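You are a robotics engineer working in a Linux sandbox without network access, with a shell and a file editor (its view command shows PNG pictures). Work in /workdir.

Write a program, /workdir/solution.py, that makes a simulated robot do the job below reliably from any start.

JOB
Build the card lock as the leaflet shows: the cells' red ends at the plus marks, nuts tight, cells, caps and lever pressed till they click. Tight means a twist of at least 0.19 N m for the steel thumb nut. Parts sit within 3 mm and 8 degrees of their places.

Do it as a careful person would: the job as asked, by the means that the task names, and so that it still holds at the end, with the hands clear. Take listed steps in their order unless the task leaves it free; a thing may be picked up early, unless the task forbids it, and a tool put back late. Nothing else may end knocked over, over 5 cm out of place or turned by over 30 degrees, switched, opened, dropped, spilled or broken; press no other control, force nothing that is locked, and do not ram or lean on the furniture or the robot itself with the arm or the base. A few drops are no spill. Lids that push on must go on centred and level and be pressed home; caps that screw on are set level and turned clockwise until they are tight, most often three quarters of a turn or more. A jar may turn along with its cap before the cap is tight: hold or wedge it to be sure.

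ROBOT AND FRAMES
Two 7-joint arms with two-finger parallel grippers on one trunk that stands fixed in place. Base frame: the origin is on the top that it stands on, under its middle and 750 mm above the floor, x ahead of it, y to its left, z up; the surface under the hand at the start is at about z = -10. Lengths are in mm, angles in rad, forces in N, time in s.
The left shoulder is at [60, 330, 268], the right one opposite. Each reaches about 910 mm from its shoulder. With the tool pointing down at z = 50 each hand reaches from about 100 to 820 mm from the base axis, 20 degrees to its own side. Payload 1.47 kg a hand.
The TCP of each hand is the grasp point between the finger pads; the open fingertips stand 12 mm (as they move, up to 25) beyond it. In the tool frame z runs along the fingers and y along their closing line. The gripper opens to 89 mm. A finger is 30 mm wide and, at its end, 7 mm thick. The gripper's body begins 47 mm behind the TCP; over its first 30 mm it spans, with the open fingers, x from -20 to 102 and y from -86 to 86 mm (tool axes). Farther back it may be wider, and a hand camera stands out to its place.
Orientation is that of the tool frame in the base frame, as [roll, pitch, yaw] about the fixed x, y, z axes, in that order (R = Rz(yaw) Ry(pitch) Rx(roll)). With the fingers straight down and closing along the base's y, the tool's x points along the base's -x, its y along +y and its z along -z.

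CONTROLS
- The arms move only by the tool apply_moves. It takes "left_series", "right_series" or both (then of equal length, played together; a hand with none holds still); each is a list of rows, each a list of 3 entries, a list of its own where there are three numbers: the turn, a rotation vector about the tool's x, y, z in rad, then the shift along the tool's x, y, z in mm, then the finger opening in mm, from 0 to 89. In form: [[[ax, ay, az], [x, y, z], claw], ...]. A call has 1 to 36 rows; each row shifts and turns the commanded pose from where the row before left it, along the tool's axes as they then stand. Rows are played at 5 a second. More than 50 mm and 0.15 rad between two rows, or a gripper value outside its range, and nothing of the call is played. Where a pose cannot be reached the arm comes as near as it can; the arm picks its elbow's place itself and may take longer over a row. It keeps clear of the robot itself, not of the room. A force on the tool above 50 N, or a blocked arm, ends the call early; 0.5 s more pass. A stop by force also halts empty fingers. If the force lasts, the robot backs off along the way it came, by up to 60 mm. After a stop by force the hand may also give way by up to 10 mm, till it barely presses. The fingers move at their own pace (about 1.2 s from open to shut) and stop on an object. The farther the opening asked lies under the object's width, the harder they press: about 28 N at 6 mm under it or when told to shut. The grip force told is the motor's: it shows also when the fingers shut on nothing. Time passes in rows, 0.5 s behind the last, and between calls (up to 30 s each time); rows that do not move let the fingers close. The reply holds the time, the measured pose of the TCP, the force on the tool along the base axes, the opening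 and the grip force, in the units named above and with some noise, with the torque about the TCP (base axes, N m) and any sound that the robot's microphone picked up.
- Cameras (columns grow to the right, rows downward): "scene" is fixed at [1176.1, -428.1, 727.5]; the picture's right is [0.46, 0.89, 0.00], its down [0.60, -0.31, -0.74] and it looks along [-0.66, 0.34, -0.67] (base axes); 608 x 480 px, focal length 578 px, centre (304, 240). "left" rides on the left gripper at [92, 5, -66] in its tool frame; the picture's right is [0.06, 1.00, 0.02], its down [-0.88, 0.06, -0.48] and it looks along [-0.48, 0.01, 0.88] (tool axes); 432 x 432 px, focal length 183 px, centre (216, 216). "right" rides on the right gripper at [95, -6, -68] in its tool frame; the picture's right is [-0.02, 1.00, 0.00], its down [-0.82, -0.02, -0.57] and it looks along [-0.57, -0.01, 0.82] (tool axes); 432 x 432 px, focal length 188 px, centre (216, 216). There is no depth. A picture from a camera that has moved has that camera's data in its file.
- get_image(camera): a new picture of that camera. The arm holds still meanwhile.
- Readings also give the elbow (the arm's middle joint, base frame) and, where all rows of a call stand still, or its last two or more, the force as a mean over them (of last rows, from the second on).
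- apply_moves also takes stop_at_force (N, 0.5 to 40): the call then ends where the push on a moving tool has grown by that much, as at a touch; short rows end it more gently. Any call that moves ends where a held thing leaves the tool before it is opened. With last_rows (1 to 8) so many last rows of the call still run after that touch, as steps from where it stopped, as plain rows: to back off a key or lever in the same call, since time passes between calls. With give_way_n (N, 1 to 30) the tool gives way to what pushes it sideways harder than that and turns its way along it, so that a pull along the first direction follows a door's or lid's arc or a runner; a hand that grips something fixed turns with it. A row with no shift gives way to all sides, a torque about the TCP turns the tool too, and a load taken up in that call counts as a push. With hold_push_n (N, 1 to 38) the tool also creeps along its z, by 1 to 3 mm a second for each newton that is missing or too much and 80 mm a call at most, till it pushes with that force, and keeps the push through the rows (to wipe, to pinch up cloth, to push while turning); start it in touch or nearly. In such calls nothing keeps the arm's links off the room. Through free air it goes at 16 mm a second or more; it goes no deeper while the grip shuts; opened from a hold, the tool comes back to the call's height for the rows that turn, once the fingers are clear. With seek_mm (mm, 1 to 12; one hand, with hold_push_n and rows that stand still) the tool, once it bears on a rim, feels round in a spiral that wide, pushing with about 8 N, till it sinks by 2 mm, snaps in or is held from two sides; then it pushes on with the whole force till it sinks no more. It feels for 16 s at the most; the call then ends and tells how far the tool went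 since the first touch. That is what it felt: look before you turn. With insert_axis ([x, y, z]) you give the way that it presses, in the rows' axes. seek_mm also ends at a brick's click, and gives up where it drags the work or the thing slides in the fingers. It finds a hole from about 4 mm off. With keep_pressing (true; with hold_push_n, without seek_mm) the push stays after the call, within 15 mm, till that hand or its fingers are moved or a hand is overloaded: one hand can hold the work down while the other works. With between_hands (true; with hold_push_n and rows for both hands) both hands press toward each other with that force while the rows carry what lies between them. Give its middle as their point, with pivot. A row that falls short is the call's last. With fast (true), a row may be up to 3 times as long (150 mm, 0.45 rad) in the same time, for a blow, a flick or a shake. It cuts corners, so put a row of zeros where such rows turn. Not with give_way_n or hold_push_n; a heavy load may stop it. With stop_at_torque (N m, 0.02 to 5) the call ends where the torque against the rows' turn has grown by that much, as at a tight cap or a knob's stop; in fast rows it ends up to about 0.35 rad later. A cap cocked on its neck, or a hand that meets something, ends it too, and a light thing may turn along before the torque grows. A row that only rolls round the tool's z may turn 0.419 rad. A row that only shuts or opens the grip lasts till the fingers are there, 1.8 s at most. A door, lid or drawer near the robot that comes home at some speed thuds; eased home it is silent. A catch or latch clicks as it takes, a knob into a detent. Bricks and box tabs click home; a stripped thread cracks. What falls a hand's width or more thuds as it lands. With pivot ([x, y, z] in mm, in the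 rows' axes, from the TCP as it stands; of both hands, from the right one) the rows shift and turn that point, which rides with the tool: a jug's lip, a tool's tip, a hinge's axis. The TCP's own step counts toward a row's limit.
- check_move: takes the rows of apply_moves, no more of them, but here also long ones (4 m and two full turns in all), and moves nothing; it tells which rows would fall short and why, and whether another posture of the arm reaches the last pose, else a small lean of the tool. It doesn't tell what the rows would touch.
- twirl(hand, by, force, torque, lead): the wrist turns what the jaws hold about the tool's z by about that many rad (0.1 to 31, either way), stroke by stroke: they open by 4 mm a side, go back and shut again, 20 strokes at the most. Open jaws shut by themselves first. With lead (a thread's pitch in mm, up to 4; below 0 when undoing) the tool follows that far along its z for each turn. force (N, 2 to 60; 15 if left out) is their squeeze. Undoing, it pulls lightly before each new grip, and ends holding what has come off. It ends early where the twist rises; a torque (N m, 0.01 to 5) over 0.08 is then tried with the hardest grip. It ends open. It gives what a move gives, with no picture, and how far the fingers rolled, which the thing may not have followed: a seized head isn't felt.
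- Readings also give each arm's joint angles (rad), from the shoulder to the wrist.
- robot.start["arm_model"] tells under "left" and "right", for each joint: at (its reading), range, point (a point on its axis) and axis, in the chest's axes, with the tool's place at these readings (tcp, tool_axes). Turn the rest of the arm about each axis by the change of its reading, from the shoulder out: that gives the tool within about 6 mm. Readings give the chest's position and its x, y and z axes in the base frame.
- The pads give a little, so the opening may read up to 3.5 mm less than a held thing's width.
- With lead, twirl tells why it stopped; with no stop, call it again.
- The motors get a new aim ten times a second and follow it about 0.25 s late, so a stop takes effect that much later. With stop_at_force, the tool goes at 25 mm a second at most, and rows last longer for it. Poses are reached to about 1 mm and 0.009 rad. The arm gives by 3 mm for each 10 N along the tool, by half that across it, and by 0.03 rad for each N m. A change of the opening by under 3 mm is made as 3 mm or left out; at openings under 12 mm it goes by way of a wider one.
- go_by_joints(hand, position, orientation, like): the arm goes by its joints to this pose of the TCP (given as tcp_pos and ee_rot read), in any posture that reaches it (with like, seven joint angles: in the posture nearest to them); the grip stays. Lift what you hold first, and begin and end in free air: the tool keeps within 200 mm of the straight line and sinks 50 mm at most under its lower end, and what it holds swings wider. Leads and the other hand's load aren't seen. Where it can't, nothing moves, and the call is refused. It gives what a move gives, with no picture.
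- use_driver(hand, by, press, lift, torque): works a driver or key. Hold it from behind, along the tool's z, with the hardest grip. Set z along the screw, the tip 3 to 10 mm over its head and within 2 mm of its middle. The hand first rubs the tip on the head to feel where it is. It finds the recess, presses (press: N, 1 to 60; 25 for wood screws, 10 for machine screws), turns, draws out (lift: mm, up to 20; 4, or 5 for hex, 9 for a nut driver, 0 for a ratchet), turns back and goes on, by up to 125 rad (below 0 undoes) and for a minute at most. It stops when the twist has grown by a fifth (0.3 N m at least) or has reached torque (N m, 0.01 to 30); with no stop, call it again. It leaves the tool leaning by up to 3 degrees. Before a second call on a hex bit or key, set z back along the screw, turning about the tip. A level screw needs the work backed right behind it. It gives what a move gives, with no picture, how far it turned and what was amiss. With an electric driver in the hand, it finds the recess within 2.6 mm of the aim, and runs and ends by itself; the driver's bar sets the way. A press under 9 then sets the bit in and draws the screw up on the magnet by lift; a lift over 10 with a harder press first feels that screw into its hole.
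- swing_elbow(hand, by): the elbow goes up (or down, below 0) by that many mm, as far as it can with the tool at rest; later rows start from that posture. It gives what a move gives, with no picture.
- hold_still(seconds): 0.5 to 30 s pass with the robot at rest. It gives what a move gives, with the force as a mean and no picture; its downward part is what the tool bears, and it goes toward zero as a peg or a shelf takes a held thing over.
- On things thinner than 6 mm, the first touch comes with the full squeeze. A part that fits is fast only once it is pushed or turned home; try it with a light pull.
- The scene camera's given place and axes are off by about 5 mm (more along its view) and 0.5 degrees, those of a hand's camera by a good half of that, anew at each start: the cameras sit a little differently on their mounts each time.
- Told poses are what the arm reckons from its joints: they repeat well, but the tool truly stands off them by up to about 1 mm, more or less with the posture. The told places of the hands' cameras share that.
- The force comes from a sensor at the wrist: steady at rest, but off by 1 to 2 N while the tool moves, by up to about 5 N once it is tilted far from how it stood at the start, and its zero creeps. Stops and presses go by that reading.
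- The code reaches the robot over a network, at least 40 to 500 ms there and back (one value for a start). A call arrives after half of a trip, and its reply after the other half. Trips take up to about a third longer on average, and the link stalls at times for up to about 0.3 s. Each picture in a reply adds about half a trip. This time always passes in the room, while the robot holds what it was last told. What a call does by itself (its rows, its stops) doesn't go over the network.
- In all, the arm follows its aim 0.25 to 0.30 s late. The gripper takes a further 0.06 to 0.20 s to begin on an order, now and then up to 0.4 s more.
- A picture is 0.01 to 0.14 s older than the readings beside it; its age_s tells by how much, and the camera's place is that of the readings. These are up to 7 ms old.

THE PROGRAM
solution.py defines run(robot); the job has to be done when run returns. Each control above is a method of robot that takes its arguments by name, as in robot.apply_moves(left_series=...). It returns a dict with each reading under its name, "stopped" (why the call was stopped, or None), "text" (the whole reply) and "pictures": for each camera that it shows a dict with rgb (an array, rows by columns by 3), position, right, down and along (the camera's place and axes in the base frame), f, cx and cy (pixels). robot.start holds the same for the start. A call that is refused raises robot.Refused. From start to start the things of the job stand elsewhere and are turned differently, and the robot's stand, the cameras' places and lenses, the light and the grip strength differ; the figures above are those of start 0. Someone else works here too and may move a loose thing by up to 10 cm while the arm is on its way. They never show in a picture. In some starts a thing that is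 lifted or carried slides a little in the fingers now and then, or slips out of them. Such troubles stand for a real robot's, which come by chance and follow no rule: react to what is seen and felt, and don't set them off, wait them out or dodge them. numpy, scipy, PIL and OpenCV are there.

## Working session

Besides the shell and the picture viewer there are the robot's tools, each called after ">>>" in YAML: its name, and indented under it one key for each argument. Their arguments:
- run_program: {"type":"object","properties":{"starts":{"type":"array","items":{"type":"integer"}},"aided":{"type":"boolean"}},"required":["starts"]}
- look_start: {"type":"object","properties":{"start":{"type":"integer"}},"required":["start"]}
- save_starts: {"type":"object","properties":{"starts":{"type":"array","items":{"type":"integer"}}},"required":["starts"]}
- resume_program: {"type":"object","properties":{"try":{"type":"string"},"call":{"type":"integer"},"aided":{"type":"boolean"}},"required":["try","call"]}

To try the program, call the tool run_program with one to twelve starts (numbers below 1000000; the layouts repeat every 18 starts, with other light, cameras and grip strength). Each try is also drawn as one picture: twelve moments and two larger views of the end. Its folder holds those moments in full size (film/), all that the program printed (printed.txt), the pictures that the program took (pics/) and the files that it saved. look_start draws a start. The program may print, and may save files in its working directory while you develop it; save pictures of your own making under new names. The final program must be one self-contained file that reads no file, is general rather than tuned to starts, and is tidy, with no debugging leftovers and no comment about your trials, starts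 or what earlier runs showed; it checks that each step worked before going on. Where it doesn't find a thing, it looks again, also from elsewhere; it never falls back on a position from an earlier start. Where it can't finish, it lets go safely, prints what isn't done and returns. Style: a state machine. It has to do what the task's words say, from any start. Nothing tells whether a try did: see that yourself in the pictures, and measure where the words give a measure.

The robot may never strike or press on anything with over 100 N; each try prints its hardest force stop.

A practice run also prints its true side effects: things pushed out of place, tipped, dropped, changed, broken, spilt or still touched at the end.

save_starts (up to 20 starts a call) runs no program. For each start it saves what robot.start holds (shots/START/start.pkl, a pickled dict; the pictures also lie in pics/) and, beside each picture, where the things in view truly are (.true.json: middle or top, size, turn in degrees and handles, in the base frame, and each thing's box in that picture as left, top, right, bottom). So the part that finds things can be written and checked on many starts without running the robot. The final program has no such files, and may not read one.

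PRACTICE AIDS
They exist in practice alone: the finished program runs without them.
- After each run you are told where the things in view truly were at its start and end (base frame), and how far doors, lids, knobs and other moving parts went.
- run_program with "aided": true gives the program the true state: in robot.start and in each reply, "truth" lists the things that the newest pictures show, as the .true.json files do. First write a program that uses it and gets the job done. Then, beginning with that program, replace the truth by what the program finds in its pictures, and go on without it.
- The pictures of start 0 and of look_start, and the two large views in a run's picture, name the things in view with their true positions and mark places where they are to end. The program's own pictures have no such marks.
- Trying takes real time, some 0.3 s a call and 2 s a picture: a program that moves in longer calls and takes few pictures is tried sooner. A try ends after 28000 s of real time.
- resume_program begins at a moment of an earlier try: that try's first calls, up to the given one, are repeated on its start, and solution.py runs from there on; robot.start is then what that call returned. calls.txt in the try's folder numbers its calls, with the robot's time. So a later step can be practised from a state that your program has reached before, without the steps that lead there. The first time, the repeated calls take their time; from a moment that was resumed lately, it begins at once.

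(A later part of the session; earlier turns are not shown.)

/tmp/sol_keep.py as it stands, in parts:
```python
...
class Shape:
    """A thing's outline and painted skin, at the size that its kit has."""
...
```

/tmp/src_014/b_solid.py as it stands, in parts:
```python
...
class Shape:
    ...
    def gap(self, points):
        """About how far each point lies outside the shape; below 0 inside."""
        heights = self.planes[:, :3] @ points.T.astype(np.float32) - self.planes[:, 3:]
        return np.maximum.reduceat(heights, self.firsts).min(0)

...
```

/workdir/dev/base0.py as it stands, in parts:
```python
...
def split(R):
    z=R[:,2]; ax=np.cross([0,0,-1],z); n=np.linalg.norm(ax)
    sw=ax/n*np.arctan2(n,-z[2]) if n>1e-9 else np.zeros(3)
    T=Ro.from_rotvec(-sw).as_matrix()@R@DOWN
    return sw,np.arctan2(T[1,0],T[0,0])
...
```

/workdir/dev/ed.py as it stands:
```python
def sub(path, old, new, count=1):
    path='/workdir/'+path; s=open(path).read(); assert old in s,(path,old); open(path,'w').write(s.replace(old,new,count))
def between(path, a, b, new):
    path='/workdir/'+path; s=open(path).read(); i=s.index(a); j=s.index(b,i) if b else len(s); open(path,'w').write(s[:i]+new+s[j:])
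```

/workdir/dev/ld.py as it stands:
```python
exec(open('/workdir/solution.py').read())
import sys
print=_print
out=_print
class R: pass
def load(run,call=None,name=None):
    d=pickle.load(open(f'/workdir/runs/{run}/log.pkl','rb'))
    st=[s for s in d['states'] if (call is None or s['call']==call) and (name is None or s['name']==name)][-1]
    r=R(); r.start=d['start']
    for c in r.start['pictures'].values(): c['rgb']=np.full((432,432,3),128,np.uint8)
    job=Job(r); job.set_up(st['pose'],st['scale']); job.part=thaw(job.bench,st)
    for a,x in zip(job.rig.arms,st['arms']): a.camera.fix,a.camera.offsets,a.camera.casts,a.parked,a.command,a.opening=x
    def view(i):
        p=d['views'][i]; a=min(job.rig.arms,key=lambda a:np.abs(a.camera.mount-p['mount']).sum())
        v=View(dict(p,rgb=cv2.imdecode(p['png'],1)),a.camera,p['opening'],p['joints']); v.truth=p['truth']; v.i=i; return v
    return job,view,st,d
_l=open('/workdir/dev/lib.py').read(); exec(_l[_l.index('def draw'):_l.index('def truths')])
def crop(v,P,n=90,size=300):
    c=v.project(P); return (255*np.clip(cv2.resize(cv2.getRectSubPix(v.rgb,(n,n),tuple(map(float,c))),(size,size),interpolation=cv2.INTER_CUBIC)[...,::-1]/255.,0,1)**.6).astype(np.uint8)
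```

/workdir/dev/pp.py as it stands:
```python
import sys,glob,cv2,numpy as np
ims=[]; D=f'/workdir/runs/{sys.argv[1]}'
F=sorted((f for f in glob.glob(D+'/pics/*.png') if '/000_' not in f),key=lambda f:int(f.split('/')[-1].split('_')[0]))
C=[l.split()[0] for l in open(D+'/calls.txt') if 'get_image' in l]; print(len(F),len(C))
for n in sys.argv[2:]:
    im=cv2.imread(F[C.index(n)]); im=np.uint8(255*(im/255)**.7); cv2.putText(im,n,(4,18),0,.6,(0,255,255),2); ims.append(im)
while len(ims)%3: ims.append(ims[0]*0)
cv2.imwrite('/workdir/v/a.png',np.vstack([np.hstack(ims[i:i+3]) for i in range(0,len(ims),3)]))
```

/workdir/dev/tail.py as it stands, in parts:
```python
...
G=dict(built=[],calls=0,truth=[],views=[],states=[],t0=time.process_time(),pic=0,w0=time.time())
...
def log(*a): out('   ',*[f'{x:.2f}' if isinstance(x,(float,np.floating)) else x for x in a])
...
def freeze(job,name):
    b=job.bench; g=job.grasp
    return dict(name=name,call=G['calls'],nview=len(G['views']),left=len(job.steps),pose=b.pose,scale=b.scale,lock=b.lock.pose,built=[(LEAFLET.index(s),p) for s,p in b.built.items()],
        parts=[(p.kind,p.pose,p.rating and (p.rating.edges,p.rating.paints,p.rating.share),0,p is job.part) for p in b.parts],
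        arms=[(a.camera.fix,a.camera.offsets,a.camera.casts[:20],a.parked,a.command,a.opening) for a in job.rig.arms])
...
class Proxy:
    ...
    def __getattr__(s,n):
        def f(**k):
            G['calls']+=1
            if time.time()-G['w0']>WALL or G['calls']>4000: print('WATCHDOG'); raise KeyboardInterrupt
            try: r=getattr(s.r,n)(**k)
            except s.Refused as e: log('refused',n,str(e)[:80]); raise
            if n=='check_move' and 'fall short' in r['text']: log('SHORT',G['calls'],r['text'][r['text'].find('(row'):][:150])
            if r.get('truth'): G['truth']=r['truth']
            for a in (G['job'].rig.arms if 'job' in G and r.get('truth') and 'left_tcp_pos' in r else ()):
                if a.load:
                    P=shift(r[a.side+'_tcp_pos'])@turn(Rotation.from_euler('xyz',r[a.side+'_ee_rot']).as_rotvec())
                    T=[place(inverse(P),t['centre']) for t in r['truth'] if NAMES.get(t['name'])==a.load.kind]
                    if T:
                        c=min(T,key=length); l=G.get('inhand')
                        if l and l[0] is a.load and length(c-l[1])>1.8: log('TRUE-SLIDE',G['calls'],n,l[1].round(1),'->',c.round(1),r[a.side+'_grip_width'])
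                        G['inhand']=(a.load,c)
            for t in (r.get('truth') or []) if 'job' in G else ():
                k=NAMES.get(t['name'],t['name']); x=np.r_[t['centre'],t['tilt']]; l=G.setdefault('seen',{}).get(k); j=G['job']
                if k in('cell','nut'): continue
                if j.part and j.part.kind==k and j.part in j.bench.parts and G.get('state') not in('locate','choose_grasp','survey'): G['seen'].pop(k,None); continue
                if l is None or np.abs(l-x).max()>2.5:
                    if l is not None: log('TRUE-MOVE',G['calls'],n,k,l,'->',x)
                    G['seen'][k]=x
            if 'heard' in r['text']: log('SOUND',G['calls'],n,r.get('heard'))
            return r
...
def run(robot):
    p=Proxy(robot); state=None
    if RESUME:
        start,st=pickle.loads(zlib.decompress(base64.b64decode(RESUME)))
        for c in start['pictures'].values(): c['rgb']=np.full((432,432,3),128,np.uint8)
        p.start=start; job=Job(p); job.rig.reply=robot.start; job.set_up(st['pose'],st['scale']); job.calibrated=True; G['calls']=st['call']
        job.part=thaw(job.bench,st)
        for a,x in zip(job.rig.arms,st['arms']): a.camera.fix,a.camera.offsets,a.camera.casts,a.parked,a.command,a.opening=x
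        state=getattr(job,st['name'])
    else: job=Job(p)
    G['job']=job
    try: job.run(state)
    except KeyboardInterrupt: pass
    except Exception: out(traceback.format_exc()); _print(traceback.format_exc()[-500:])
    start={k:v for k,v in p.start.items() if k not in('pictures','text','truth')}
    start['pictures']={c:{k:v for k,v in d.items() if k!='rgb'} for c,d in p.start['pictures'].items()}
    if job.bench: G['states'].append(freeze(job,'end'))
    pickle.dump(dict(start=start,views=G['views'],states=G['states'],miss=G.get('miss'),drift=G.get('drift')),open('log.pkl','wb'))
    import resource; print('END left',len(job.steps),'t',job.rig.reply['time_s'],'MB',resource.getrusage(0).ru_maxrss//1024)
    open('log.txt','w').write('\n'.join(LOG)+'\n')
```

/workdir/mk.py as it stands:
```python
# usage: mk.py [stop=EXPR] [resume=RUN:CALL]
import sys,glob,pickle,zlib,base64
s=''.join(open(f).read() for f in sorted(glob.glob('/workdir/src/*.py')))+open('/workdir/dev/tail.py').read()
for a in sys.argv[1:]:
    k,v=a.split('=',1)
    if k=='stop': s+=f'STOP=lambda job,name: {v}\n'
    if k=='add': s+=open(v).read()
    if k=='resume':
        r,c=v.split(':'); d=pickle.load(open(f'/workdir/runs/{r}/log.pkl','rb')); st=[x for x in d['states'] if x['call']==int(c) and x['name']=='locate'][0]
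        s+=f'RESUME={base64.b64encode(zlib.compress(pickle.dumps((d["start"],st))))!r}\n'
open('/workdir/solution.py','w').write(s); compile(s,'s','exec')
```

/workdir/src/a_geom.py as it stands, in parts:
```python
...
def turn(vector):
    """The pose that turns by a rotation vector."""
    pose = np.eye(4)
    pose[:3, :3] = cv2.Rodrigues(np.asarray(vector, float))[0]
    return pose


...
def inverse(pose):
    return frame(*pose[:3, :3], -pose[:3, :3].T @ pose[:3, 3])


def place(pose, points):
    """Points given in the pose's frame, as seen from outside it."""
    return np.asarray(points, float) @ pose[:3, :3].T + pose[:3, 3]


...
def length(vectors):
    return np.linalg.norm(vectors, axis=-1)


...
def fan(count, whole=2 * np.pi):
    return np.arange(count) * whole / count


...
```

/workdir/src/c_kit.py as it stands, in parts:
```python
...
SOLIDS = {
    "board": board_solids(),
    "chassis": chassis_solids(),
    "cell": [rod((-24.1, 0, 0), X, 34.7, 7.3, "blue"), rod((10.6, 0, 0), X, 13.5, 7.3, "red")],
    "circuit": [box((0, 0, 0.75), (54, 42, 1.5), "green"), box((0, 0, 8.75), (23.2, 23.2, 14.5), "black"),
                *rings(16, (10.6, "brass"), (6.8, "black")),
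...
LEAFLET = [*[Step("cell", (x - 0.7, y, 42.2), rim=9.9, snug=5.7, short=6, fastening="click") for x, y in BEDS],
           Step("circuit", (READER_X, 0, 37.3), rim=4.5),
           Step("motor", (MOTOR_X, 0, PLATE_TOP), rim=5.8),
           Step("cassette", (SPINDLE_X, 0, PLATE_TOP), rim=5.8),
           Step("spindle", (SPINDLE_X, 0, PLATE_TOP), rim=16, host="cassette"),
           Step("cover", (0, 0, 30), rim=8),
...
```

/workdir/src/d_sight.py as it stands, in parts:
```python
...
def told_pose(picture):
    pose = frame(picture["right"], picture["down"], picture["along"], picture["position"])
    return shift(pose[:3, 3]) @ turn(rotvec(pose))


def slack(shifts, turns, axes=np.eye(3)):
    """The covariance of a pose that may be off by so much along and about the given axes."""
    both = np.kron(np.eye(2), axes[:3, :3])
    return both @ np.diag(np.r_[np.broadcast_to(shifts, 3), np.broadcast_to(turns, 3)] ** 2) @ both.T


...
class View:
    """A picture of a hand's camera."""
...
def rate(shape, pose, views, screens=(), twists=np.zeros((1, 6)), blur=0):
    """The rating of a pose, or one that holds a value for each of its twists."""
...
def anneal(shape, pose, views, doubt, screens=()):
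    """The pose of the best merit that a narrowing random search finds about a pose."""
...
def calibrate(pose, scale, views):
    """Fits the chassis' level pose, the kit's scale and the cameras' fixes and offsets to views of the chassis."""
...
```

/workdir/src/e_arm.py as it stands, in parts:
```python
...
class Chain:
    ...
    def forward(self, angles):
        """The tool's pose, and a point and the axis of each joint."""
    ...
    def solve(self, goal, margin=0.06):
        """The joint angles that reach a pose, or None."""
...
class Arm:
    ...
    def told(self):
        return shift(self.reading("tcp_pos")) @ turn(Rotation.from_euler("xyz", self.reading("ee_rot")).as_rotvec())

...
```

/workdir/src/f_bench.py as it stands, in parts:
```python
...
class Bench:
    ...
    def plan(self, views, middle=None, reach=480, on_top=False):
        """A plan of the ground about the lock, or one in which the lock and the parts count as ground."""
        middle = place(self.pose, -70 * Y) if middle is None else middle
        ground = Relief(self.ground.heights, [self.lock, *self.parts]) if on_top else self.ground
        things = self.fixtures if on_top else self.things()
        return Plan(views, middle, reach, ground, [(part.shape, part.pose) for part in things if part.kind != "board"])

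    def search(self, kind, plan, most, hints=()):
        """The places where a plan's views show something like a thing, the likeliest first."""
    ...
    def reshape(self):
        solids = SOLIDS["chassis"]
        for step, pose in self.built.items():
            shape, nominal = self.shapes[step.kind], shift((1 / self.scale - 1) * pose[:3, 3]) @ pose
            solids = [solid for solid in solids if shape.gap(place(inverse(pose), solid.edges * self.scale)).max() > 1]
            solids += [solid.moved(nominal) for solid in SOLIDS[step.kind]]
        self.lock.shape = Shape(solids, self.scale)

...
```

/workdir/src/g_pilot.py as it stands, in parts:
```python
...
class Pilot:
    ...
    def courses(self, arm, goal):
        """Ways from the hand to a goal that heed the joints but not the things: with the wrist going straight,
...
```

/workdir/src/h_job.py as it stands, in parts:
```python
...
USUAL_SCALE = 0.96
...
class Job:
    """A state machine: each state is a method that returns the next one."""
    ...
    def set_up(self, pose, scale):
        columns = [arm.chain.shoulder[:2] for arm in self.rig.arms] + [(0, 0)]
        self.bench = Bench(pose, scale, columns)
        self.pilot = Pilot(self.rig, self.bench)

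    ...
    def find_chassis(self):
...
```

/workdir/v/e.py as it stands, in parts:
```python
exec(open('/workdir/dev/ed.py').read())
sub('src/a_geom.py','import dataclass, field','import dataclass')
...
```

View /workdir/v/a.png

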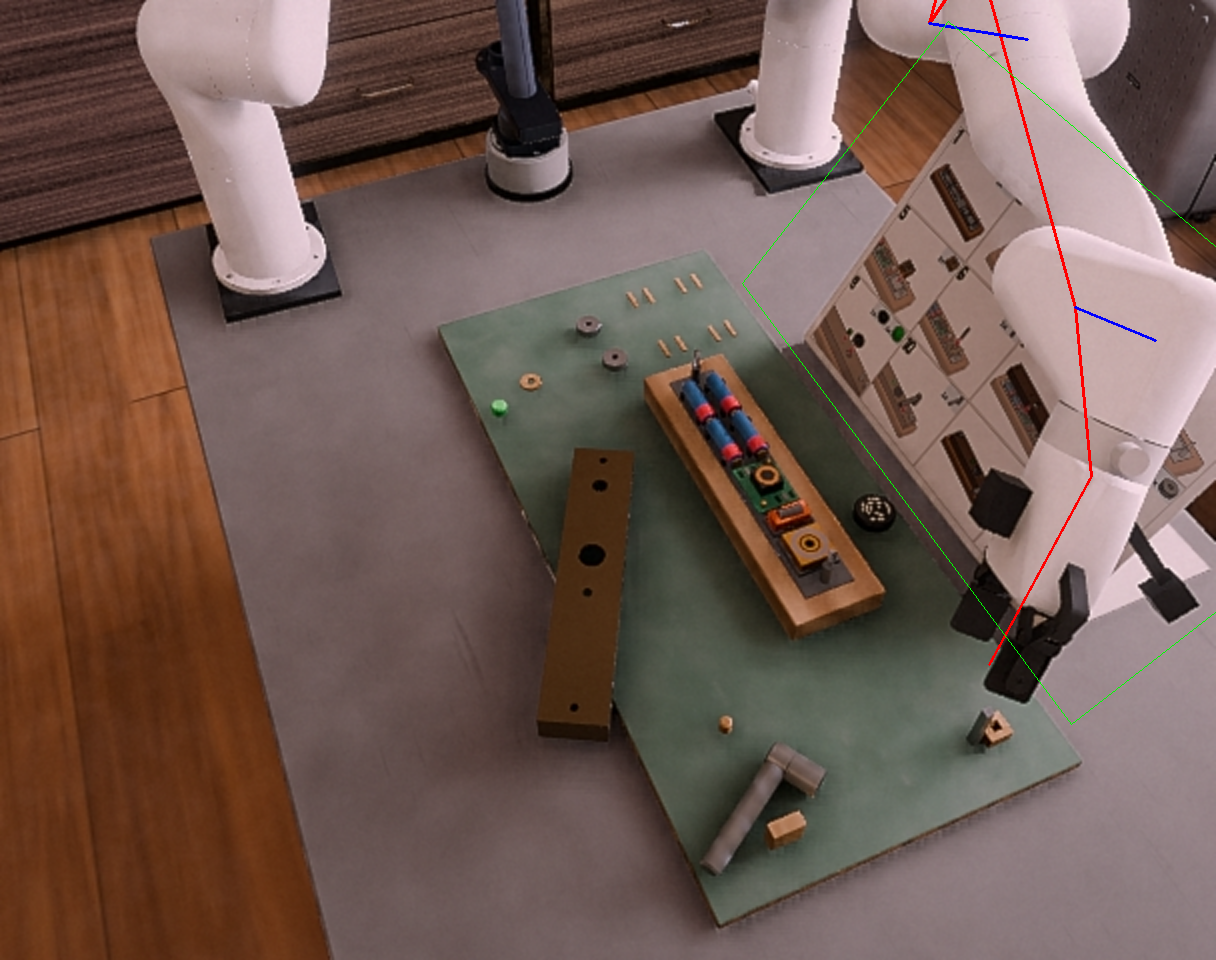

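```bash
cd /workdir; export OMP_NUM_THREADS=1; cat > v/t3.py <<'E'
exec(open('/workdir/dev/ld.py').read())
import glob
def gaps(job,a,q):
    T,P,A=a.chain.forward(np.array(q)); L=[p for p in job.bench.fixtures if p.kind=='leaflet'][0]
    return L.shape.gap(place(inverse(L.pose),[P[3]+100*A[3],P[5]+90*A[5],P[5],(P[3]+P[5])/2+50*A[5]])),T
for run in sorted(glob.glob('/workdir/runs/0[23][1-8]_start*/log.pkl')):
    run=run.split('/')[-2]
    if int(run[:3])<26 or run[:3] in('027','033','035','036'): continue
    job,view,st,d=load(run,None,'end'); R_=[]
    for call,r,q in d['drift']:
        a=job.rig.arms
        v=min(d['views'],key=lambda v:abs(v['call']-call-1))
        if abs(v['call']-call)>3: continue
        a=min(a,key=lambda a:np.abs(a.camera.mount-v['mount']).sum())
        g,T=gaps(job,a,r)
        if length(T[:3,3]-v['position'])>130: continue
        s=[s for s in d['states'] if s['call']<=call]
        R_.append((g.min(),call,s[-1]['name'] if s else '',a.side,g.round(),None if q is None else gaps(job,a,q)[0].round()))
    R_.sort(key=lambda x:x[0]); L=int(run.split('start')[1])%18
    if L==0:
        for x in R_[:9]: print('   ',*x[1:])
        print('blocked',gaps(job,job.rig.arms[0],[0.113, 1.19, 0.241, 0.675, 0.339, 0.826, 1.023])[0])
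    print(run,L,*R_[0][1:])
E
python v/t3.py; grep -n "def gap" -A8 src/b_solid.py
```

```text
    494 locate left [ 40. 105. 187. 109.] [ 46. 106. 187. 110.]
    343 locate left [ 71. 190. 264. 167.] [ 84. 191. 268. 170.]
    897 locate left [100. 220. 280. 198.] [130. 220. 285. 207.]
    785 locate left [157. 102. 188. 139.] [156. 106. 192. 147.]
    110 measure_chassis left [103. 145. 208. 154.] [104. 145. 209. 157.]
    779 locate left [207. 105. 193. 160.] [205. 108. 195. 164.]
    107 measure_chassis left [105. 215. 273. 195.] [110. 215. 273. 196.]
    103 measure_chassis left [106. 193. 262. 184.] [108. 193. 262. 185.]
    497 choose_grasp left [108. 183. 234. 177.] [ 93. 184. 232. 173.]
blocked [ 31.34  92.83 181.83 100.59]
026_start0 0 494 locate left [ 40. 105. 187. 109.] [ 46. 106. 187. 110.]
026_start13 13 1198 carry right [532. 175. 201. 360.] [552. 185. 203. 369.]
026_start14 14 415 locate left [442. 194. 253. 348.] [482. 210. 261. 372.]
026_start15 15 1129 carry right [561. 185. 229. 373.] [572. 190. 230. 375.]
026_start16 16 70 measure_chassis right [533. 195. 194. 364.] [527. 190. 194. 361.]
026_start19 1 378 choose_grasp left [471. 212. 267. 370.] [503. 226. 274. 389.]
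026_start24 6 1148 carry right [570. 195. 240. 380.] [570. 195. 240. 380.]
026_start3 3 19 measure_chassis left [429. 202. 263. 346.] [471. 219. 270. 368.]
    332 locate left [ 53. 128. 215. 129.] [ 77. 133. 222. 138.]
    106 measure_chassis left [ 65.  93. 149. 112.] [ 65.  91. 147. 111.]
    476 locate left [ 76.  98. 163. 112.] [ 80.  98. 165. 116.]
    470 locate left [ 82. 127. 210. 137.] [ 73. 124. 206. 133.]
    876 locate left [ 82. 263. 295. 210.] [ 95. 260. 295. 210.]
    893 locate left [ 91. 209. 272. 187.] [110. 207. 275. 191.]
    384 locate left [220. 105. 168. 145.] [212. 109. 178. 164.]
    781 locate left [112. 160. 236. 166.] [ 95. 154. 231. 158.]
    774 locate left [187. 118. 204. 166.] [187. 116. 203. 165.]
blocked [ 31.94  92.01 181.03 100.  ]
028_start18 0 332 locate left [ 53. 128. 215. 129.] [ 77. 133. 222. 138.]
028_start20 2 18 measure_chassis left [355. 194. 265. 313.] [419. 218. 278. 345.]
028_start21 3 352 locate right [513. 171. 193. 352.] [528. 184. 197. 362.]
028_start22 4 1136 carry right [574. 190. 230. 373.] [573. 189. 229. 372.]
028_start23 5 915 carry right [566. 189. 209. 371.] [568. 191. 209. 372.]
028_start25 7 950 carry right [562. 198. 215. 381.] [557. 194. 214. 378.]
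028_start26 8 969 carry right [574. 196. 232. 380.] [568. 191. 231. 378.]
028_start27 9 1170 survey right [517. 171. 196. 353.] [540. 187. 199. 367.]
031_start28 10 209 inspect left [487. 215. 267. 377.] [506. 223. 269. 388.]
031_start29 11 18 measure_chassis left [527. 236. 280. 404.] [545. 244. 283. 414.]
031_start30 12 929 carry right [539. 187. 231. 372.] [554. 193. 233. 379.]
031_start31 13 917 carry right [546. 180. 201. 365.] [552. 184. 202. 367.]
031_start32 14 1041 carry right [555. 190. 207. 373.] [550. 187. 206. 371.]
031_start33 15 261 inspect left [465. 206. 261. 364.] [501. 220. 266. 384.]
031_start34 16 19 measure_chassis left [516. 228. 273. 394.] [535. 237. 276. 405.]
031_start35 17 19 measure_chassis left [492. 230. 278. 384.] [507. 236. 281. 392.]
    471 locate left [ 26. 125. 189. 115.] [ 42. 128. 194. 121.]
    317 locate left [ 63. 114. 202. 126.] [ 90. 122. 212. 139.]
    872 locate left [ 77. 175. 250. 162.] [ 92. 178. 256. 167.]
    475 locate left [ 86. 102. 175. 126.] [ 75. 102. 173. 123.]
    104 measure_chassis left [ 87. 212. 268. 187.] [105. 213. 272. 193.]
    687 carry left [ 88. 252. 310. 210.] [135. 255. 319. 227.]
    808 inspect left [150.  95. 182. 131.] [149.  99. 186. 139.]
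    107 measure_chassis left [ 95. 142. 203. 146.] [100. 144. 208. 155.]
    869 locate left [100. 253. 287. 211.] [107. 254. 289. 214.]
blocked [ 31.24  92.17 181.18 100.07]
032_start36 0 471 locate left [ 26. 125. 189. 115.] [ 42. 128. 194. 121.]
032_start37 1 116 measure_chassis right [544. 208. 202. 373.] [528. 195. 201. 365.]
032_start38 2 21 measure_chassis left [379. 202. 268. 324.] [413. 214. 274. 340.]
032_start39 3 2310 survey right [503. 167. 175. 339.] [489. 159. 174. 332.]
032_start40 4 481 inspect left [458. 210. 259. 356.] [434. 201. 256. 345.]
032_start41 5 964 carry right [565. 190. 205. 368.] [564. 187. 204. 368.]
032_start42 6 331 inspect left [459. 197. 246. 354.] [476. 204. 249. 362.]
032_start43 7 1050 carry right [544. 187. 213. 372.] [558. 194. 215. 378.]
034_start44 8 1029 carry right [558. 189. 232. 376.] [570. 194. 233. 380.]
034_start45 9 299 inspect left [500. 211. 252. 376.] [492. 208. 251. 372.]
034_start46 10 218 inspect left [462. 205. 262. 363.] [508. 225. 270. 389.]
034_start47 11 19 measure_chassis left [522. 238. 287. 404.] [553. 253. 291. 422.]
034_start48 12 932 carry right [535. 178. 207. 363.] [552. 187. 209. 372.]
034_start49 13 933 survey right [516. 182. 205. 360.] [521. 185. 206. 363.]
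034_start50 14 940 carry right [534. 185. 227. 370.] [556. 193. 229. 380.]
034_start51 15 958 carry right [578. 195. 235. 378.] [575. 193. 234. 378.]
106:    def gap(self, points):
107-        """About how far each point lies outside the shape; below 0 inside."""
108-        heights = self.planes[:, :3] @ points.T.astype(np.float32) - self.planes[:, 3:]
109-        return np.maximum.reduceat(heights, self.firsts).min(0)
110-
111-    def meets(self, starts, ends, grown=0.0):
112-        """The share of each straight way at which it first meets the shape; 1 where it does not."""
113-        normals = self.planes[:, :3]
114-        room = self.planes[:, 3:] + np.float32(grown) - normals @ starts.T.astype(np.float32)
```

```bash
cd /workdir; export OMP_NUM_THREADS=1; cat > v/t4.py <<'E'
import glob,json,sys,numpy as np
D='/workdir/runs/039_start117'
F=sorted((f for f in glob.glob(D+'/pics/*.json') if '/000_' not in f),key=lambda f:int(f.split('/')[-1].split('_')[0]))
C=[l.split() for l in open(D+'/calls.txt') if 'get_image' in l]
print(' '.join(f"{c[0]}{f.split('_')[-1][0]}{[round(x) for x in p]}".replace(' ','') for c,f in zip(C,F) if np.hypot((p:=json.load(open(f))['position'])[0]-103,p[1]+208)<150))
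E
python v/t4.py; awk '$1>1040 && $1<1330{printf "%s",substr($4,1,1)} $1%50==0 && $1>1040 && $1<1330{printf " |%s ",$1}' runs/039_start117/calls.txt; echo; sed -n '/^PINCHES/,/^}/p' src/c_kit.py; grep -n '"lever"' src/c_kit.py
```

```text
62r[209,-181,213] 65r[196,-289,213] 980r[81,-159,159] 984r[215,-236,157] 987r[198,-108,150] 995r[68,-123,138] 1000r[68,-143,124] 1012r[118,-207,194] 1015r[215,-124,185] 1018r[93,-130,162] 1032r[194,-208,154] 1038r[40,-206,169] 1150r[209,-181,161] 1154r[196,-290,162] 1166r[150,-146,162] 1169r[23,-163,155] 1173r[157,-242,169] 1193r[156,-152,163] 1204r[160,-281,152] 1209r[64,-158,168] 1290r[210,-182,212] 1293r[197,-290,212] 1307r[164,-160,163] 1311r[31,-238,164] 1315r[149,-287,154] 1387r[158,-152,163] 1398r[8,-266,224] 1402r[161,-280,154] 1490r[210,-181,182] 1494r[197,-290,183] 1507r[165,-161,164] 1511r[30,-239,165] 1515r[148,-288,154] 1574r[158,-152,163] 1585r[8,-266,224] 1589r[161,-280,154] 1696r[209,-182,163] 1700r[196,-290,163] 1712r[148,-148,163] 1716r[21,-163,154] 1721r[155,-243,169]
aasacccccc |1050 cccccccccccccaagcagcasgcagcagcaagcaasgcagcagcasgca |1100 aagcaaagcaacasagcaasgcagcaagcagcagcagcagcagcasgcag |1150 casgcagcagcagcagcagcaagcaacccccccccccccasagccccccc |1200 ccagcaasgcaaacccccccccccccaagcasgcasgcasgcagcasgca |1250 gcagcagcaascasagcagcagcagcagcagcagcagcagcagcagcagc |1300 agcasagcaagcaagcaascccccccccc
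PINCHES = {
    "cell": [(shift(ORIGIN), (30, 14.6, 0))],
    "circuit": [(shift(10 * Z), (23.2, 23.2, 12)), (shift(10 * Z) @ CROSSWISE, (23.2, 23.2, 12)),
                (shift(0.75 * Z), (54, 42, 0)), (shift(0.75 * Z) @ CROSSWISE, (42, 54, 0))],
    "motor": [(shift(10 * Z), (15.9, 35.7, 12)), (shift(10 * Z) @ CROSSWISE, (35.7, 15.9, 12))],
    "cassette": [(shift(10 * Z), (35.7, 35.7, 12))],
    "spindle": [(shift(40 * Z), (7.8, 7.8, 24))],
    "cover": [(shift(18 * Z), (40, 58, 24))],
    "nut": [(shift(10.5 * Z), (0, 25.8, 9))],
    "cap": [(shift(7.6 * Z), (0, 39.8, 8.2))],
    "lens": [(shift(7.4 * Z), (0, 16, 8.1))],
    "lever": [(shift(30 * Z) @ CROSSWISE, (0, 24, 30)), (shift(11 * Z), (0, 24, 22)),
              *[(shift(0, -32, 35.6) @ turn(roll * Y) @ CROSSWISE, (30, 18, 0))
                for roll in (1.1, -1.1, 1.25, -1.25, 1.4, -1.4, QUARTER)]],
}
12:HOLDERS = {"spindle": (300, 65, 0), "lever": (210, -135, 0), "lens": (-225, -145, 0)}
37:            rod(HOLDERS["lever"], Z, 14, 5.2, "wood"), rod(HOLDERS["lens"], Z, 4, 12, "wood"),
71:    "lever": [rod(ORIGIN, Z, 45.6, 12, "steel"), rod((0, 0, 35.6), -Y, 107, 9, "steel"), *rings(0, (6, "black"))],
89:    "lever": [(QUARTER * Y, WHOLE), (-QUARTER * Y, WHOLE), (ORIGIN, WHOLE), (HALF * Y, WHOLE)],
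99:         "lens": 16, "lever": 1}
114:    "lever": [(shift(30 * Z) @ CROSSWISE, (0, 24, 30)), (shift(11 * Z), (0, 24, 22)),
146:           Step("lever", (SPINDLE_X, 0, COVER_TOP), rim=25, snug=4, fastening="click", host="spindle", topples=True)]
```

```bash
cd /workdir; python dev/pp.py 039_start117 62 980 987 1015 1038 1398
```

```text
289 289
```

View /workdir/v/a.png

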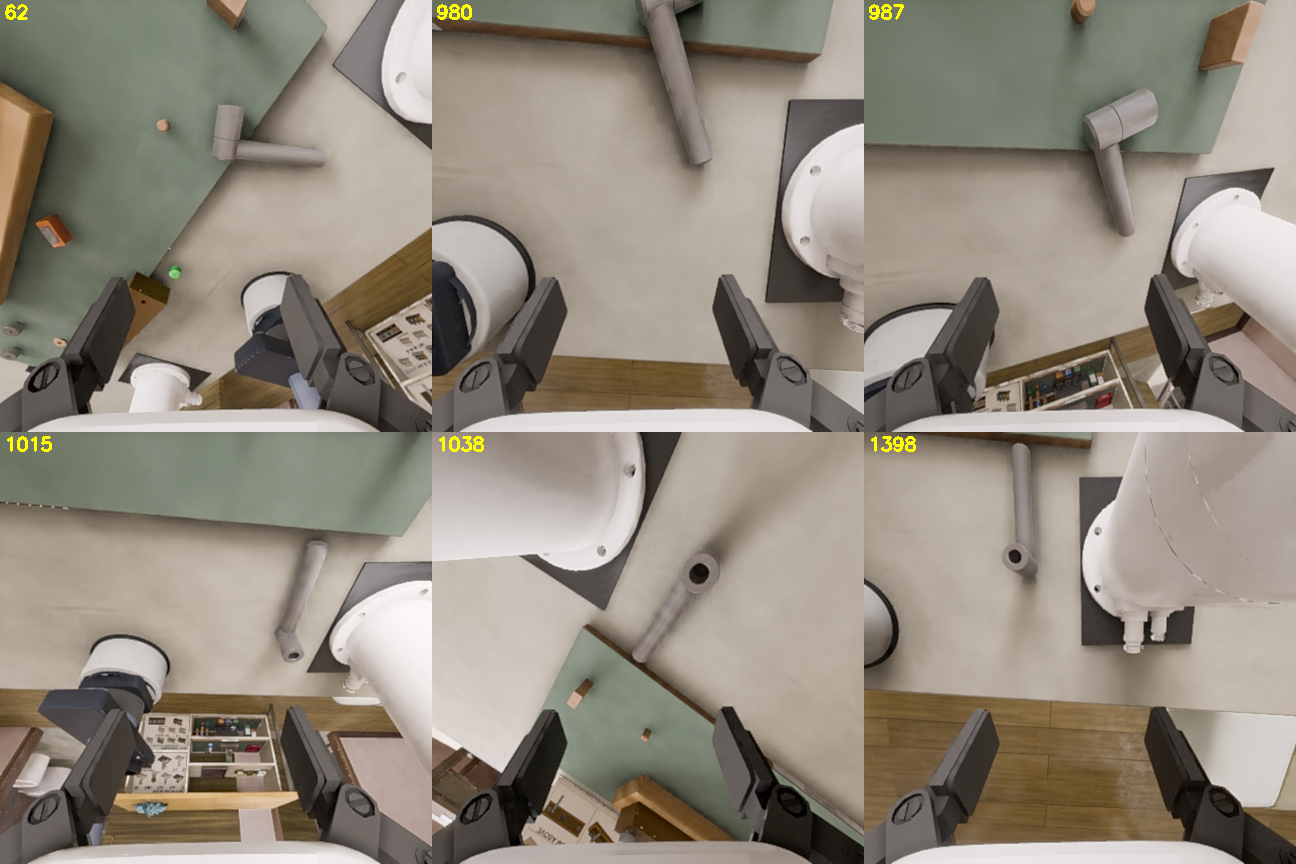

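>>> save_starts:
  starts: [117]

```text
shots/117: start.pkl, pics/000_scene.true.json, pics/000_right.true.json, pics/000_left.true.json
```

```bash
cd /workdir; sed -n '/^class Camera/,/^class Rating/p' src/d_sight.py | head -120; sed -n '/^def calibrate/,$p' src/d_sight.py; sed -n '1003,1020p' runs/039_start117/calls.txt | tr '\n' ';'
```

```text
class Camera:
    """A hand's camera. It stands off its told mount by fix, and its arm's joints off their readings by offsets."""

    def __init__(self, picture, tool):
        self.mount = inverse(tool) @ told_pose(picture)
        self.fix, self.offsets = np.eye(4), np.zeros(7)
        self.casts = []

    @property
    def tint(self):
        return np.exp(np.median(self.casts, axis=0)).astype(np.float32)


class View:
    """A picture of a hand's camera."""

    def __init__(self, picture, camera, opening, joints):
        self.camera, self.opening, self.joints = camera, opening, joints
        self.told = told_pose(picture)
        self.focal = picture["f"]
        self.centre = np.array([picture["cx"], picture["cy"]]) - 0.5
        self.rgb = np.asarray(picture["rgb"], np.uint8)
        camera.casts.append(colour_cast(self.layer("image")))
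        self.align()

    @functools.lru_cache(maxsize=40)
    def layer(self, name, blur=0):
        """The picture itself, its grain, or its likeness to a paint."""
        if blur:
            return blurred(self.layer(name, 0), blur)
        if name == "image":
            return blurred(self.rgb.astype(np.float32), 0.6)
        if name == "grain":
            return grain(self.layer("image"))
        return likeness(self.layer("image") / self.camera.tint, name)

    def align(self):
        """Takes over what is known of the camera, and masks the hand."""
        bent = bend(self.joints, self.camera.offsets) @ self.told
        self.pose, self.tool = bent @ self.camera.fix, bent @ inverse(self.camera.mount)
        self.eye, self.inward = self.pose[:3, 3], inverse(self.pose)
        clear = np.zeros(self.rgb.shape[:2], np.uint8)
        clear[2:-2, 2:-2] = 1
        for low, high in hand_boxes(self.opening)[:9]:
            self.blot(clear, place(self.tool, corners(low, high)))
        self.clear = clear

    def blot(self, mask, points):
        """Clears the pixels of a convex body, and of a rim about it, from a mask."""
        points = points[place(self.inward, points)[:, 2] > 10]
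        if len(points):
            outline = cv2.convexHull(np.round(self.project(points)).astype(np.int32))
            cv2.fillConvexPoly(mask, outline, 0)
            cv2.polylines(mask, [outline], True, 0, 3)

    def mask(self, screens):
        """The pixels that show neither the hand nor any of the screens."""
        mask = self.clear.copy()
        for shape, pose in screens:
            self.blot(mask, place(pose, shape.edges))
        return mask

    def project(self, points):
        local = place(self.inward, points)
        return np.clip(local[..., :2] / np.maximum(local[..., 2:], 1) * self.focal + self.centre, -9e3, 9e3)

    def shows(self, points, screens=()):
        """For each point, whether it is in the picture, behind neither the hand nor a screen."""
        shows = sample(self.clear, self.project(points)[None], cv2.INTER_NEAREST)[0] > 0
        for shape, pose in screens:
            inward = inverse(pose)
            local, eye = place(inward, points), place(inward, self.eye)
            doubtful = shows & shape.may_hide(local, eye)
            if doubtful.any():
                shows[doubtful] = ~shape.hides(local[doubtful], eye, 0.3)
        return shows

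    def outline(self, shape, pose, screens=(), most=9999):
        """The shape's edge points that show, their pixels, and the edges' runs in the picture and in the shape."""
        points, tangents = shape.outline(place(inverse(pose), self.eye), most)
        points, ahead = place(pose, points), place(pose, points + tangents)
        shows = self.shows(points, screens)
        pixels = self.project(points[shows])
        return points[shows], pixels, self.project(ahead[shows]) - pixels, tangents[shows]

    def match(self, shape, pose, reach, screens=()):
        """Pairs the shape's outline with the picture's edges, up to about reach pixels off.

        Gives the points, how their pixels move across the edge as they move, how far the edges
        lie off, and a weight for each.
        """
        points, pixels, runs, _ = self.outline(shape, pose, screens)
        if not len(points):
            return points, points, np.zeros(0), np.zeros(0)
        normals = unit(runs[:, ::-1] * (1, -1))
        steps = np.arange(-int(4 * reach + 3), int(4 * reach + 3) + 1) / 2
        profiles = sample(self.layer("image"), pixels[:, None] + steps[:, None] * normals[:, None], cv2.INTER_CUBIC)
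        slopes = length(profiles[:, 2:] - profiles[:, :-2]) / (profiles.mean((1, 2))[:, None] + 20)
        peaks = (slopes[:, 1:-1] > slopes[:, 2:]) & (slopes[:, 1:-1] >= slopes[:, :-2])
        best = (peaks * slopes[:, 1:-1] * np.exp(-0.5 * (steps[2:-2] / reach) ** 2)).argmax(1)
        rows = np.arange(len(best))
        before, peak, after = (slopes[rows, best + n] * peaks[rows, best] for n in range(3))
        offsets = steps[best + 2] + 0.25 * (before - after) / np.minimum(before - 2 * peak + after, -1e-6)
        weights = peak ** 2 / (peak ** 2 + 0.1 ** 2) / (1 + (offsets / (0.6 * reach)) ** 2) ** 2
        return points, self.rates(points, normals), offsets, weights * np.minimum(length(runs), 2)

    def match_pieces(self, shape, pose, reach):
        """Like match, but from farther off: it slides whole pieces of the outline over the picture."""
        points, pixels, runs, _ = self.outline(shape, pose)
        normals = unit(runs[:, ::-1] * (1, -1))
        offsets, weights = np.zeros(len(points)), np.zeros(len(points))
        pieces = np.round(place(inverse(pose), points)[:, 0] / 110)
        slides = lattice(reach, 1)
        for piece in (pieces == n for n in np.unique(pieces)):
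            found = sample(self.layer("grain"), pixels[piece] + slides[:, None])
            scores = (found * doubled(runs[piece])).sum(2).mean(1)
            offsets[piece] = normals[piece] @ slides[scores.argmax()]
            weights[piece] = 0.1 * max(0.0, scores.max()) * (piece.sum() > 150)
        return points, self.rates(points, normals), offsets, weights

def calibrate(pose, scale, views):
    """Fits the chassis' level pose, the kit's scale and the cameras' fixes and offsets to views of the chassis."""
    cameras = list(dict.fromkeys(view.camera for view in views))
    stiffness = np.r_[10, 10, 10, 0.1, 0.04, np.tile(np.repeat([3, 0.01, 0.004], [3, 3, 7]), len(cameras))] ** -2.0
    found, guess, usual = np.zeros(len(stiffness)), pose, scale
    for reach in (12, 6, 6, 3, 1.5, 1, 1, 0.8, 0.8, None):
        pose, scale = shift(found[:3]) @ swing(guess, found[3] * Z), usual * (1 + found[4])
        for camera, own in zip(cameras, found[5:].reshape(len(cameras), -1)):
            camera.fix, camera.offsets = shift(own[:3]) @ turn(own[3:6]), own[6:]
        for view in views:
            view.align()
        if reach is None:
            return pose, scale
        shape = Shape(SOLIDS["chassis"], scale)
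        normal, pull = np.diag(stiffness), -stiffness * found
        for view in views:
            points, rates, offsets, weights = (view.match_pieces if reach > 2 else view.match)(shape, pose, reach)
            arms = points - pose[:3, 3]
            eye = -np.c_[rates @ view.pose[:3, :3], np.cross(points - view.eye, rates) @ view.pose[:3, :3]]
            own = np.column_stack([eye, *[np.cross(pivot - points, rates) @ axis for pivot, axis in zip(*view.joints)]])
            table = np.column_stack([rates, np.cross(arms, rates)[:, 2], (arms * rates).sum(1),
                                     *[own * (camera is view.camera) for camera in cameras], offsets])
            shared = (eye.T * weights) @ table
            sums = (table.T * weights) @ table - shared.T @ np.linalg.solve(
                (eye.T * weights) @ eye + np.linalg.inv(WOBBLE), shared)
            normal += sums[:-1, :-1]
            pull += sums[:-1, -1]
        found = found + 1.1 * np.linalg.solve(normal, pull)

1003 2165.9 s apply_moves;1004 2167.3 s apply_moves;1005 2168.8 s apply_moves;1006 2169.2 s check_move;1007 2172.2 s apply_moves;1008 2174.5 s apply_moves;1009 2174.7 s get_image;1010 2175.2 s check_move;1011 2182.8 s apply_moves;1012 2183.0 s get_image;1013 2183.5 s check_move;1014 2187.1 s apply_moves;1015 2187.3 s get_image;1016 2206.2 s check_move;1017 2210.6 s apply_moves;1018 2210.9 s get_image;1019 2211.5 s check_move;1020 2211.7 s check_move;
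```

```bash
cd /workdir; export OMP_NUM_THREADS=1; cat > dev/adopt.py <<'E'
# adopt.py RUN CALL TEMPLATE_RUN LEFT x,y,z,yaw(chassis middle) kind x,y,z : makes a log.pkl for an unaided try, to resume it
exec(open('/workdir/dev/ld.py').read())
import glob,json
run,call,tmpl,left,ch,kind,spot=sys.argv[1:]; D=f'/workdir/runs/{run}'
r=R(); r.start=pickle.load(open(f"/workdir/shots/{run.split('start')[1]}/start.pkl",'rb')); job=Job(r)
F=sorted((f for f in glob.glob(D+'/pics/*.json') if '/000_' not in f),key=lambda f:int(f.split('/')[-1].split('_')[0]))
C=[int(l.split()[0]) for l in open(D+'/calls.txt') if 'get_image' in l]
def vw(f,c):
    p=dict(json.load(open(f)),rgb=cv2.imread(f[:-4]+'png')[...,::-1]); a=job.rig.arms['right' in f]; G['calls']=c
    q=a.chain.solve(told_pose(p)@inverse(a.camera.mount),-1)
    return View(p,a.camera,89,a.chain.forward(q)[1:])
job.find_chassis(); V=[vw(f,c) for f,c in zip(F,C) if c<115]; shape,pose=job.bench.lock.shape,job.bench.pose
for doubt in (slack((5,5,6),(1e-4,1e-4,.03)),slack(2,(1e-4,1e-4,.01))): pose=anneal(shape,pose,V[:10:2],doubt)
pose,scale=calibrate(pose,USUAL_SCALE,V[:10]); shape=Shape(SOLIDS['chassis'],scale)
pose=max((pose@turn(y*Z) for y in fan(2)),key=lambda p:rate(shape,p,V[:10]).edges)
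job.set_up(*calibrate(pose,scale,V)); b=job.bench
t=[s for s in pickle.load(open(f'/workdir/runs/{tmpl}/log.pkl','rb'))['states'] if s['left']==int(left)][0]
b.built={LEAFLET[n]:T for n,T in t['built']}; b.reshape()
W=[vw(f,c) for f,c in zip(F,C) if int(call)<c<int(call)+12]; P=np.array(eval(spot),float)
part=b.search(kind,b.plan(W,P,120),3)[0]; print(part.pose,part.middle,part.rating); b.parts=[part]
G['calls']=int(call); st=freeze(job,'locate')
start={k:v for k,v in r.start.items() if k not in('pictures','text','truth')}; start['pictures']={c:{k:v for k,v in d.items() if k!='rgb'} for c,d in r.start['pictures'].items()}
st['adopted']=True
pickle.dump(dict(start=start,views=G['views'],states=[st]),open(D+'/log.pkl','wb'))
E
python - <<'E'
exec(open('/workdir/dev/ed.py').read())
sub('dev/tail.py',"        state=getattr(job,st['name'])","        for a in job.rig.arms if st.get('adopted') else (): a.command,a.opening,a.parked=a.told,min(89,max(0,a.width)),abs(a.told[1,3])>550\n        state=getattr(job,st['name'])")
sub('dev/tail.py',"            if 'heard' in r['text']:","            for l in r['text'].split('\\n'):\n                if 'leant' in l or 'hardest' in l and l!=G.get('hard'): print('LEANT',n,l)\n                if 'hardest' in l: G['hard']=l\n            if 'heard' in r['text']:")
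E
python mk.py; python dev/adopt.py 039_start117 1008 034_start45 1 0 lever 103,-208,19 && python mk.py resume=039_start117:1008 "stop=name=='recover'"
```

```text
[[  -0.01   -1.      0.01   56.75]
 [  -1.      0.01   -0.04 -206.56]
 [   0.04   -0.01   -1.     42.45]
 [   0.      0.      0.      1.  ]] [ 102.48 -207.69   20.94] <m0.44 e0.44 p0.98 s0.96>
```

>>> resume_program:
  try: "039_start117"
  call: 1008
  aided: true

```text
start 117: the program ran to its end; ended at 2254 s after 39 calls; force stops 0; side effects: none; picture: runs/042_start117/film.png
truly, at the start (base frame, mm): spring cassette middle [500.0, -23.0, 17.0], turned 72.0 degrees; square spindle middle [434.0, -229.0, 34.0], turned -69.0 degrees; clutch motor middle [315.0, 19.0, 19.0], turned 41.0 degrees; reader circuit middle [359.0, -268.0, 17.0], turned -120.0 degrees; bronze lock cover middle [205.0, 184.0, 23.0], turned 81.0 degrees; lock cell middle [489.0, 323.0, 16.0], turned 85.0 degrees; lock cell middle [483.0, 230.0, 16.0], turned -99.0 degrees; lock cell middle [417.0, 347.0, 16.0], turned 81.0 degrees; lock cell middle [410.0, 259.0, 16.0], turned 84.0 degrees; steel thumb nut middle [343.0, 333.0, 16.0], turned -141.0 degrees; steel thumb nut middle [344.0, 250.0, 16.0], turned 138.0 degrees; round reader cap middle [300.0, 404.0, 7.0], turned -170.0 degrees; green signal lens middle [163.0, 22.0, 4.0], turned -142.0 degrees; door lever middle [152.0, -189.0, 14.0], turned -158.0 degrees; lock chassis middle [394.0, 41.0, 46.0], turned -95.0 degrees; card lock board middle [351.0, 45.0, 16.0], turned -95.0 degrees
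truly, at the end (base frame, mm): spring cassette middle [385.0, -54.0, 48.0], turned -95.0 degrees; square spindle middle [386.0, -54.0, 66.0], turned 84.0 degrees; clutch motor middle [389.0, -19.0, 51.0], turned 84.0 degrees; reader circuit middle [392.0, 22.0, 52.0], turned 83.0 degrees; bronze lock cover middle [395.0, 41.0, 52.0], turned -95.0 degrees; lock cell middle [410.0, 78.0, 50.0], turned -95.0 degrees; lock cell middle [389.0, 134.0, 50.0], turned -95.0 degrees; lock cell middle [384.0, 80.0, 50.0], turned -95.0 degrees; lock cell middle [415.0, 132.0, 50.0], turned -95.0 degrees; steel thumb nut middle [382.0, -84.0, 74.0], turned -32.0 degrees; steel thumb nut middle [405.0, 166.0, 74.0], turned 100.0 degrees; round reader cap middle [393.0, 22.0, 71.0], turned 90.0 degrees; green signal lens middle [396.0, 60.0, 71.0], turned 141.0 degrees; door lever middle [103.0, -208.0, 19.0], turned -92.0 degrees; card lock board middle [352.0, 45.0, 16.0], turned -95.0 degrees; lock chassis middle [394.0, 41.0, 46.0], turned -95.0 degrees
[1047] Setback: there is no grasp on the lever.
[1047] END left 1 t 2253.4 MB 247
```

```bash
cd /workdir; tr -s ' ' < runs/042_start117/log.txt | cut -c1-210
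```

```text
[1008 t2174 cpu2 v2] locate lever
 course blocked [4 5 6 7 8] 18
 course blocked [4 5 6 7 8] 18
 close 55 lever [ 102.5 -208.4 19.6] z [-0. 0.01 -1. ] <m0.52 e0.50 p0.98 s1.07> err [-0.5 -0.4 0.6] tilt 179 yaw -92.0
[1020 t2200 cpu12 v5] judge lever
[1020 t2200 cpu12 v5] choose_grasp lever
 [247.47 37.26 20.53] [5.19 5.18 5.18 5.19 5.22 5.25 5.53 5.77 5.58 5.55 5.29 5.82 5.45 5.42 5.4 5.39 5.39 5.41 5.73 5.59 5.63 5.65 5.67 5.51]
 grasp 2 left 3.40 tilt 0.62/0.62 [-0. -3.23 33.23] 23 18 8
 course blocked [1 2 3 4 5 6 7 8 9] 17
 course blocked [ 7 8 9 10 11 12 13 14 15 16 17 18 20 21 22 23 24 25 26 27 28 29 30 31 32] 34
 course blocked [27 28 29 30 31 32 33] 34
 course blocked [52 53 54 55] 60
 grasp 2 left 3.47 tilt 0.62/0.62 [-0. -3.23 33.23] 23 18 8
 course blocked [ 7 8 9 10 11 12 13 14 15 16 17 18 19 20 21 22 23 24 25 26 27 28] 30
 course blocked [25 26 27 28 29] 30
 course blocked [48 49 50 51] 56
 grasp 2 left 3.55 tilt 0.63/0.63 [ 0. 2.94 32.82] 23 18 8
 SHORT 1027 (row 34: the arm would meet the robot's body; short by 4.0 mm and 0.035 rad; no clear posture reaches the last pose from here; it does with the tool t
 SHORT 1028 (row 34: the arm would meet the robot's body; short by 10.0 mm and 0.035 rad; no clear posture reaches the last pose from here; it does with the tool 
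 SHORT 1029 (row 35: the arm would meet the robot's body; short by 5.0 mm and 0.0 rad; no clear posture reaches the last pose from here; it does with the tool tur
 grasp 2 left 3.68 tilt 0.62/0.62 [-0. -8.45 31.91] 23 18 8
 course blocked [ 7 8 9 10 11 12 13 14 15 16 17 18 20 21 22 23 24 25 26 27 28 29 30 31 32] 34
 course blocked [28 29 30 31 32 33] 34
 course blocked [52 53 54 55] 60
 grasp 2 left 3.74 tilt 0.62/0.62 [-0. -8.45 31.91] 23 18 8
 course blocked [ 7 8 9 10 11 12 13 14 15 16 17 18 19 20 21 22 23 24 25 26 27 28] 30
 course blocked [26 27 28 29] 30
 course blocked [48 49 50 51] 56
 grasp 2 left 3.94 tilt 0.62/0.62 [-0. -8.75 25.51] 23 18 8
 course blocked [ 7 8 9 10 11 12 13 14 15 16 17 18 20 21 22 23 24 25 26 27 28 29 30 31 32] 34
 course blocked [28 29 30 31 32 33] 34
 course blocked [52 53 54 55] 60
 grasp 2 left 3.96 tilt 0.62/0.62 [ 0. 3.46 32.53] 23 18 8
 course blocked [ 7 8 9 10 11 12 13 14 15 16 17 18 20 21 22 23 24 25 26 27 28 29 30 31 32] 34
 course blocked [27 28 29 30 31 32 33] 34
 course blocked [52 53 54 55] 60
 grasp 2 left 4.01 tilt 0.62/0.62 [-0. -8.75 25.51] 23 18 8
 course blocked [ 7 8 9 10 11 12 13 14 15 16 17 18 19 20 21 22 23 24 25 26 27 28] 30
 course blocked [26 27 28 29] 30
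 course blocked [48 49 50 51] 56
 grasp 2 left 4.02 tilt 0.62/0.62 [ 0. 3.46 32.53] 23 18 8
 course blocked [ 7 8 9 10 11 12 13 14 15 16 17 18 19 20 21 22 23 24 25 26 27 28 29] 31
 course blocked [26 27 28 29 30] 31
 course blocked [49 50 51 52] 57
 grasp 2 left 4.09 tilt 0.63/0.63 [-0. -3.46 32.53] 23 18 8
 SHORT 1037 (row 34: the arm would meet the robot's body; short by 3.0 mm and 0.017 rad; no clear posture reaches the last pose from here; it does with the tool t
 SHORT 1038 (row 34: the arm would meet the robot's body; short by 6.0 mm and 0.017 rad; no clear posture reaches the last pose from here; it does with the tool t
 SHORT 1039 (row 35: the arm would meet the robot's body; short by 4.0 mm and 0.0 rad; no clear posture reaches the last pose from here; it does with the tool tur
 grasp 2 left 4.30 tilt 0.78/0.78 [-0. -2.12 30.9 ] 23 18 8
 course blocked [ 7 8 9 10 11 12 13 14 15 16 17 18 19 20 21 22 23 24 25 26 27 28 29] 31
 course blocked [23 24 25 26 27 28 29 30] 31
 course blocked [48 49 50 51 52 53] 58
 grasp 2 left 4.37 tilt 0.79/0.79 [ 0. 2.12 30.9 ] 23 18 8
 MISS 1043 [ 0.42 2.51 -0.08] [ 0.16 -0.29 -1.07]
 MISS 1045 [ 4.77 2.95 -4.49] [ 0.22 -0.36 -1.06]
 SHORT 1047 (row 1: the arm would meet the robot's body; short by 45.0 mm and 0.017 rad; no clear posture reaches the last pose from here; it does with the tool t
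Setback: there is no grasp on the lever.
[1047 t2253 cpu33 v5] recover lever
END left 1 t 2253.4 MB 247
```

```bash
cd /workdir; export OMP_NUM_THREADS=1; python mk.py; cat > v/t3.py <<'E'
exec(open('/workdir/dev/ld.py').read())
import glob
tot=collections.Counter()
for run in sorted(glob.glob('/workdir/runs/03[124]_start*/log.pkl')):
    run=run.split('/')[-2]
    job,view,st,d=load(run,None,'end'); S=d['states']; b=job.bench; board=Shape(SOLIDS['board'][:1],b.scale); o=[]
    for s,t in zip(S,S[1:]):
        if (s['name'],t['name']) in(('carry','insert'),('set_down','locate')):
            i=[n for n in(0,1) if not s['arms'][n][3]][0]; a=job.rig.arms[i]; a.command=s['arms'][i][4]; goal=t['arms'][i][4]
            if a.chain.solve(goal) is None: continue
            c=next(job.pilot.courses(a,goal)); P=np.array([T[:3,3] for T in c]); L=place(inverse(b.pose),P); L[:,2]=-5; g=board.gap(L)
            k=LEAFLET[-s['left']].kind; tot['rows']+=len(c); tot['x<130']+=(P[:,0]<130).sum(); tot['x<60']+=(P[:,0]<60).sum(); tot['off100']+=(g>100).sum()
            if g.max()>max(g[0],g[-1],0)+40: o.append(f'{k}/{s["name"]} n{len(c)} off{g.max():.0f}@{P[g.argmax(),:2].round()}')
    print(run,*o)
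print(tot)
E
python v/t3.py
```

```text
031_start28
031_start29
031_start30
031_start31
031_start32
031_start33
031_start34
031_start35
032_start36
032_start37
032_start38
032_start39
032_start40
032_start41
032_start42
032_start43
034_start44
034_start45 lever/carry n17 off65@[ 109. -166.]
034_start46
034_start47
034_start48
034_start49 nut/carry n25 off78@[129. 109.]
034_start50
034_start51
Counter({'rows': 6038, 'x<130': np.int64(12), 'x<60': np.int64(0), 'off100': np.int64(0)})
```

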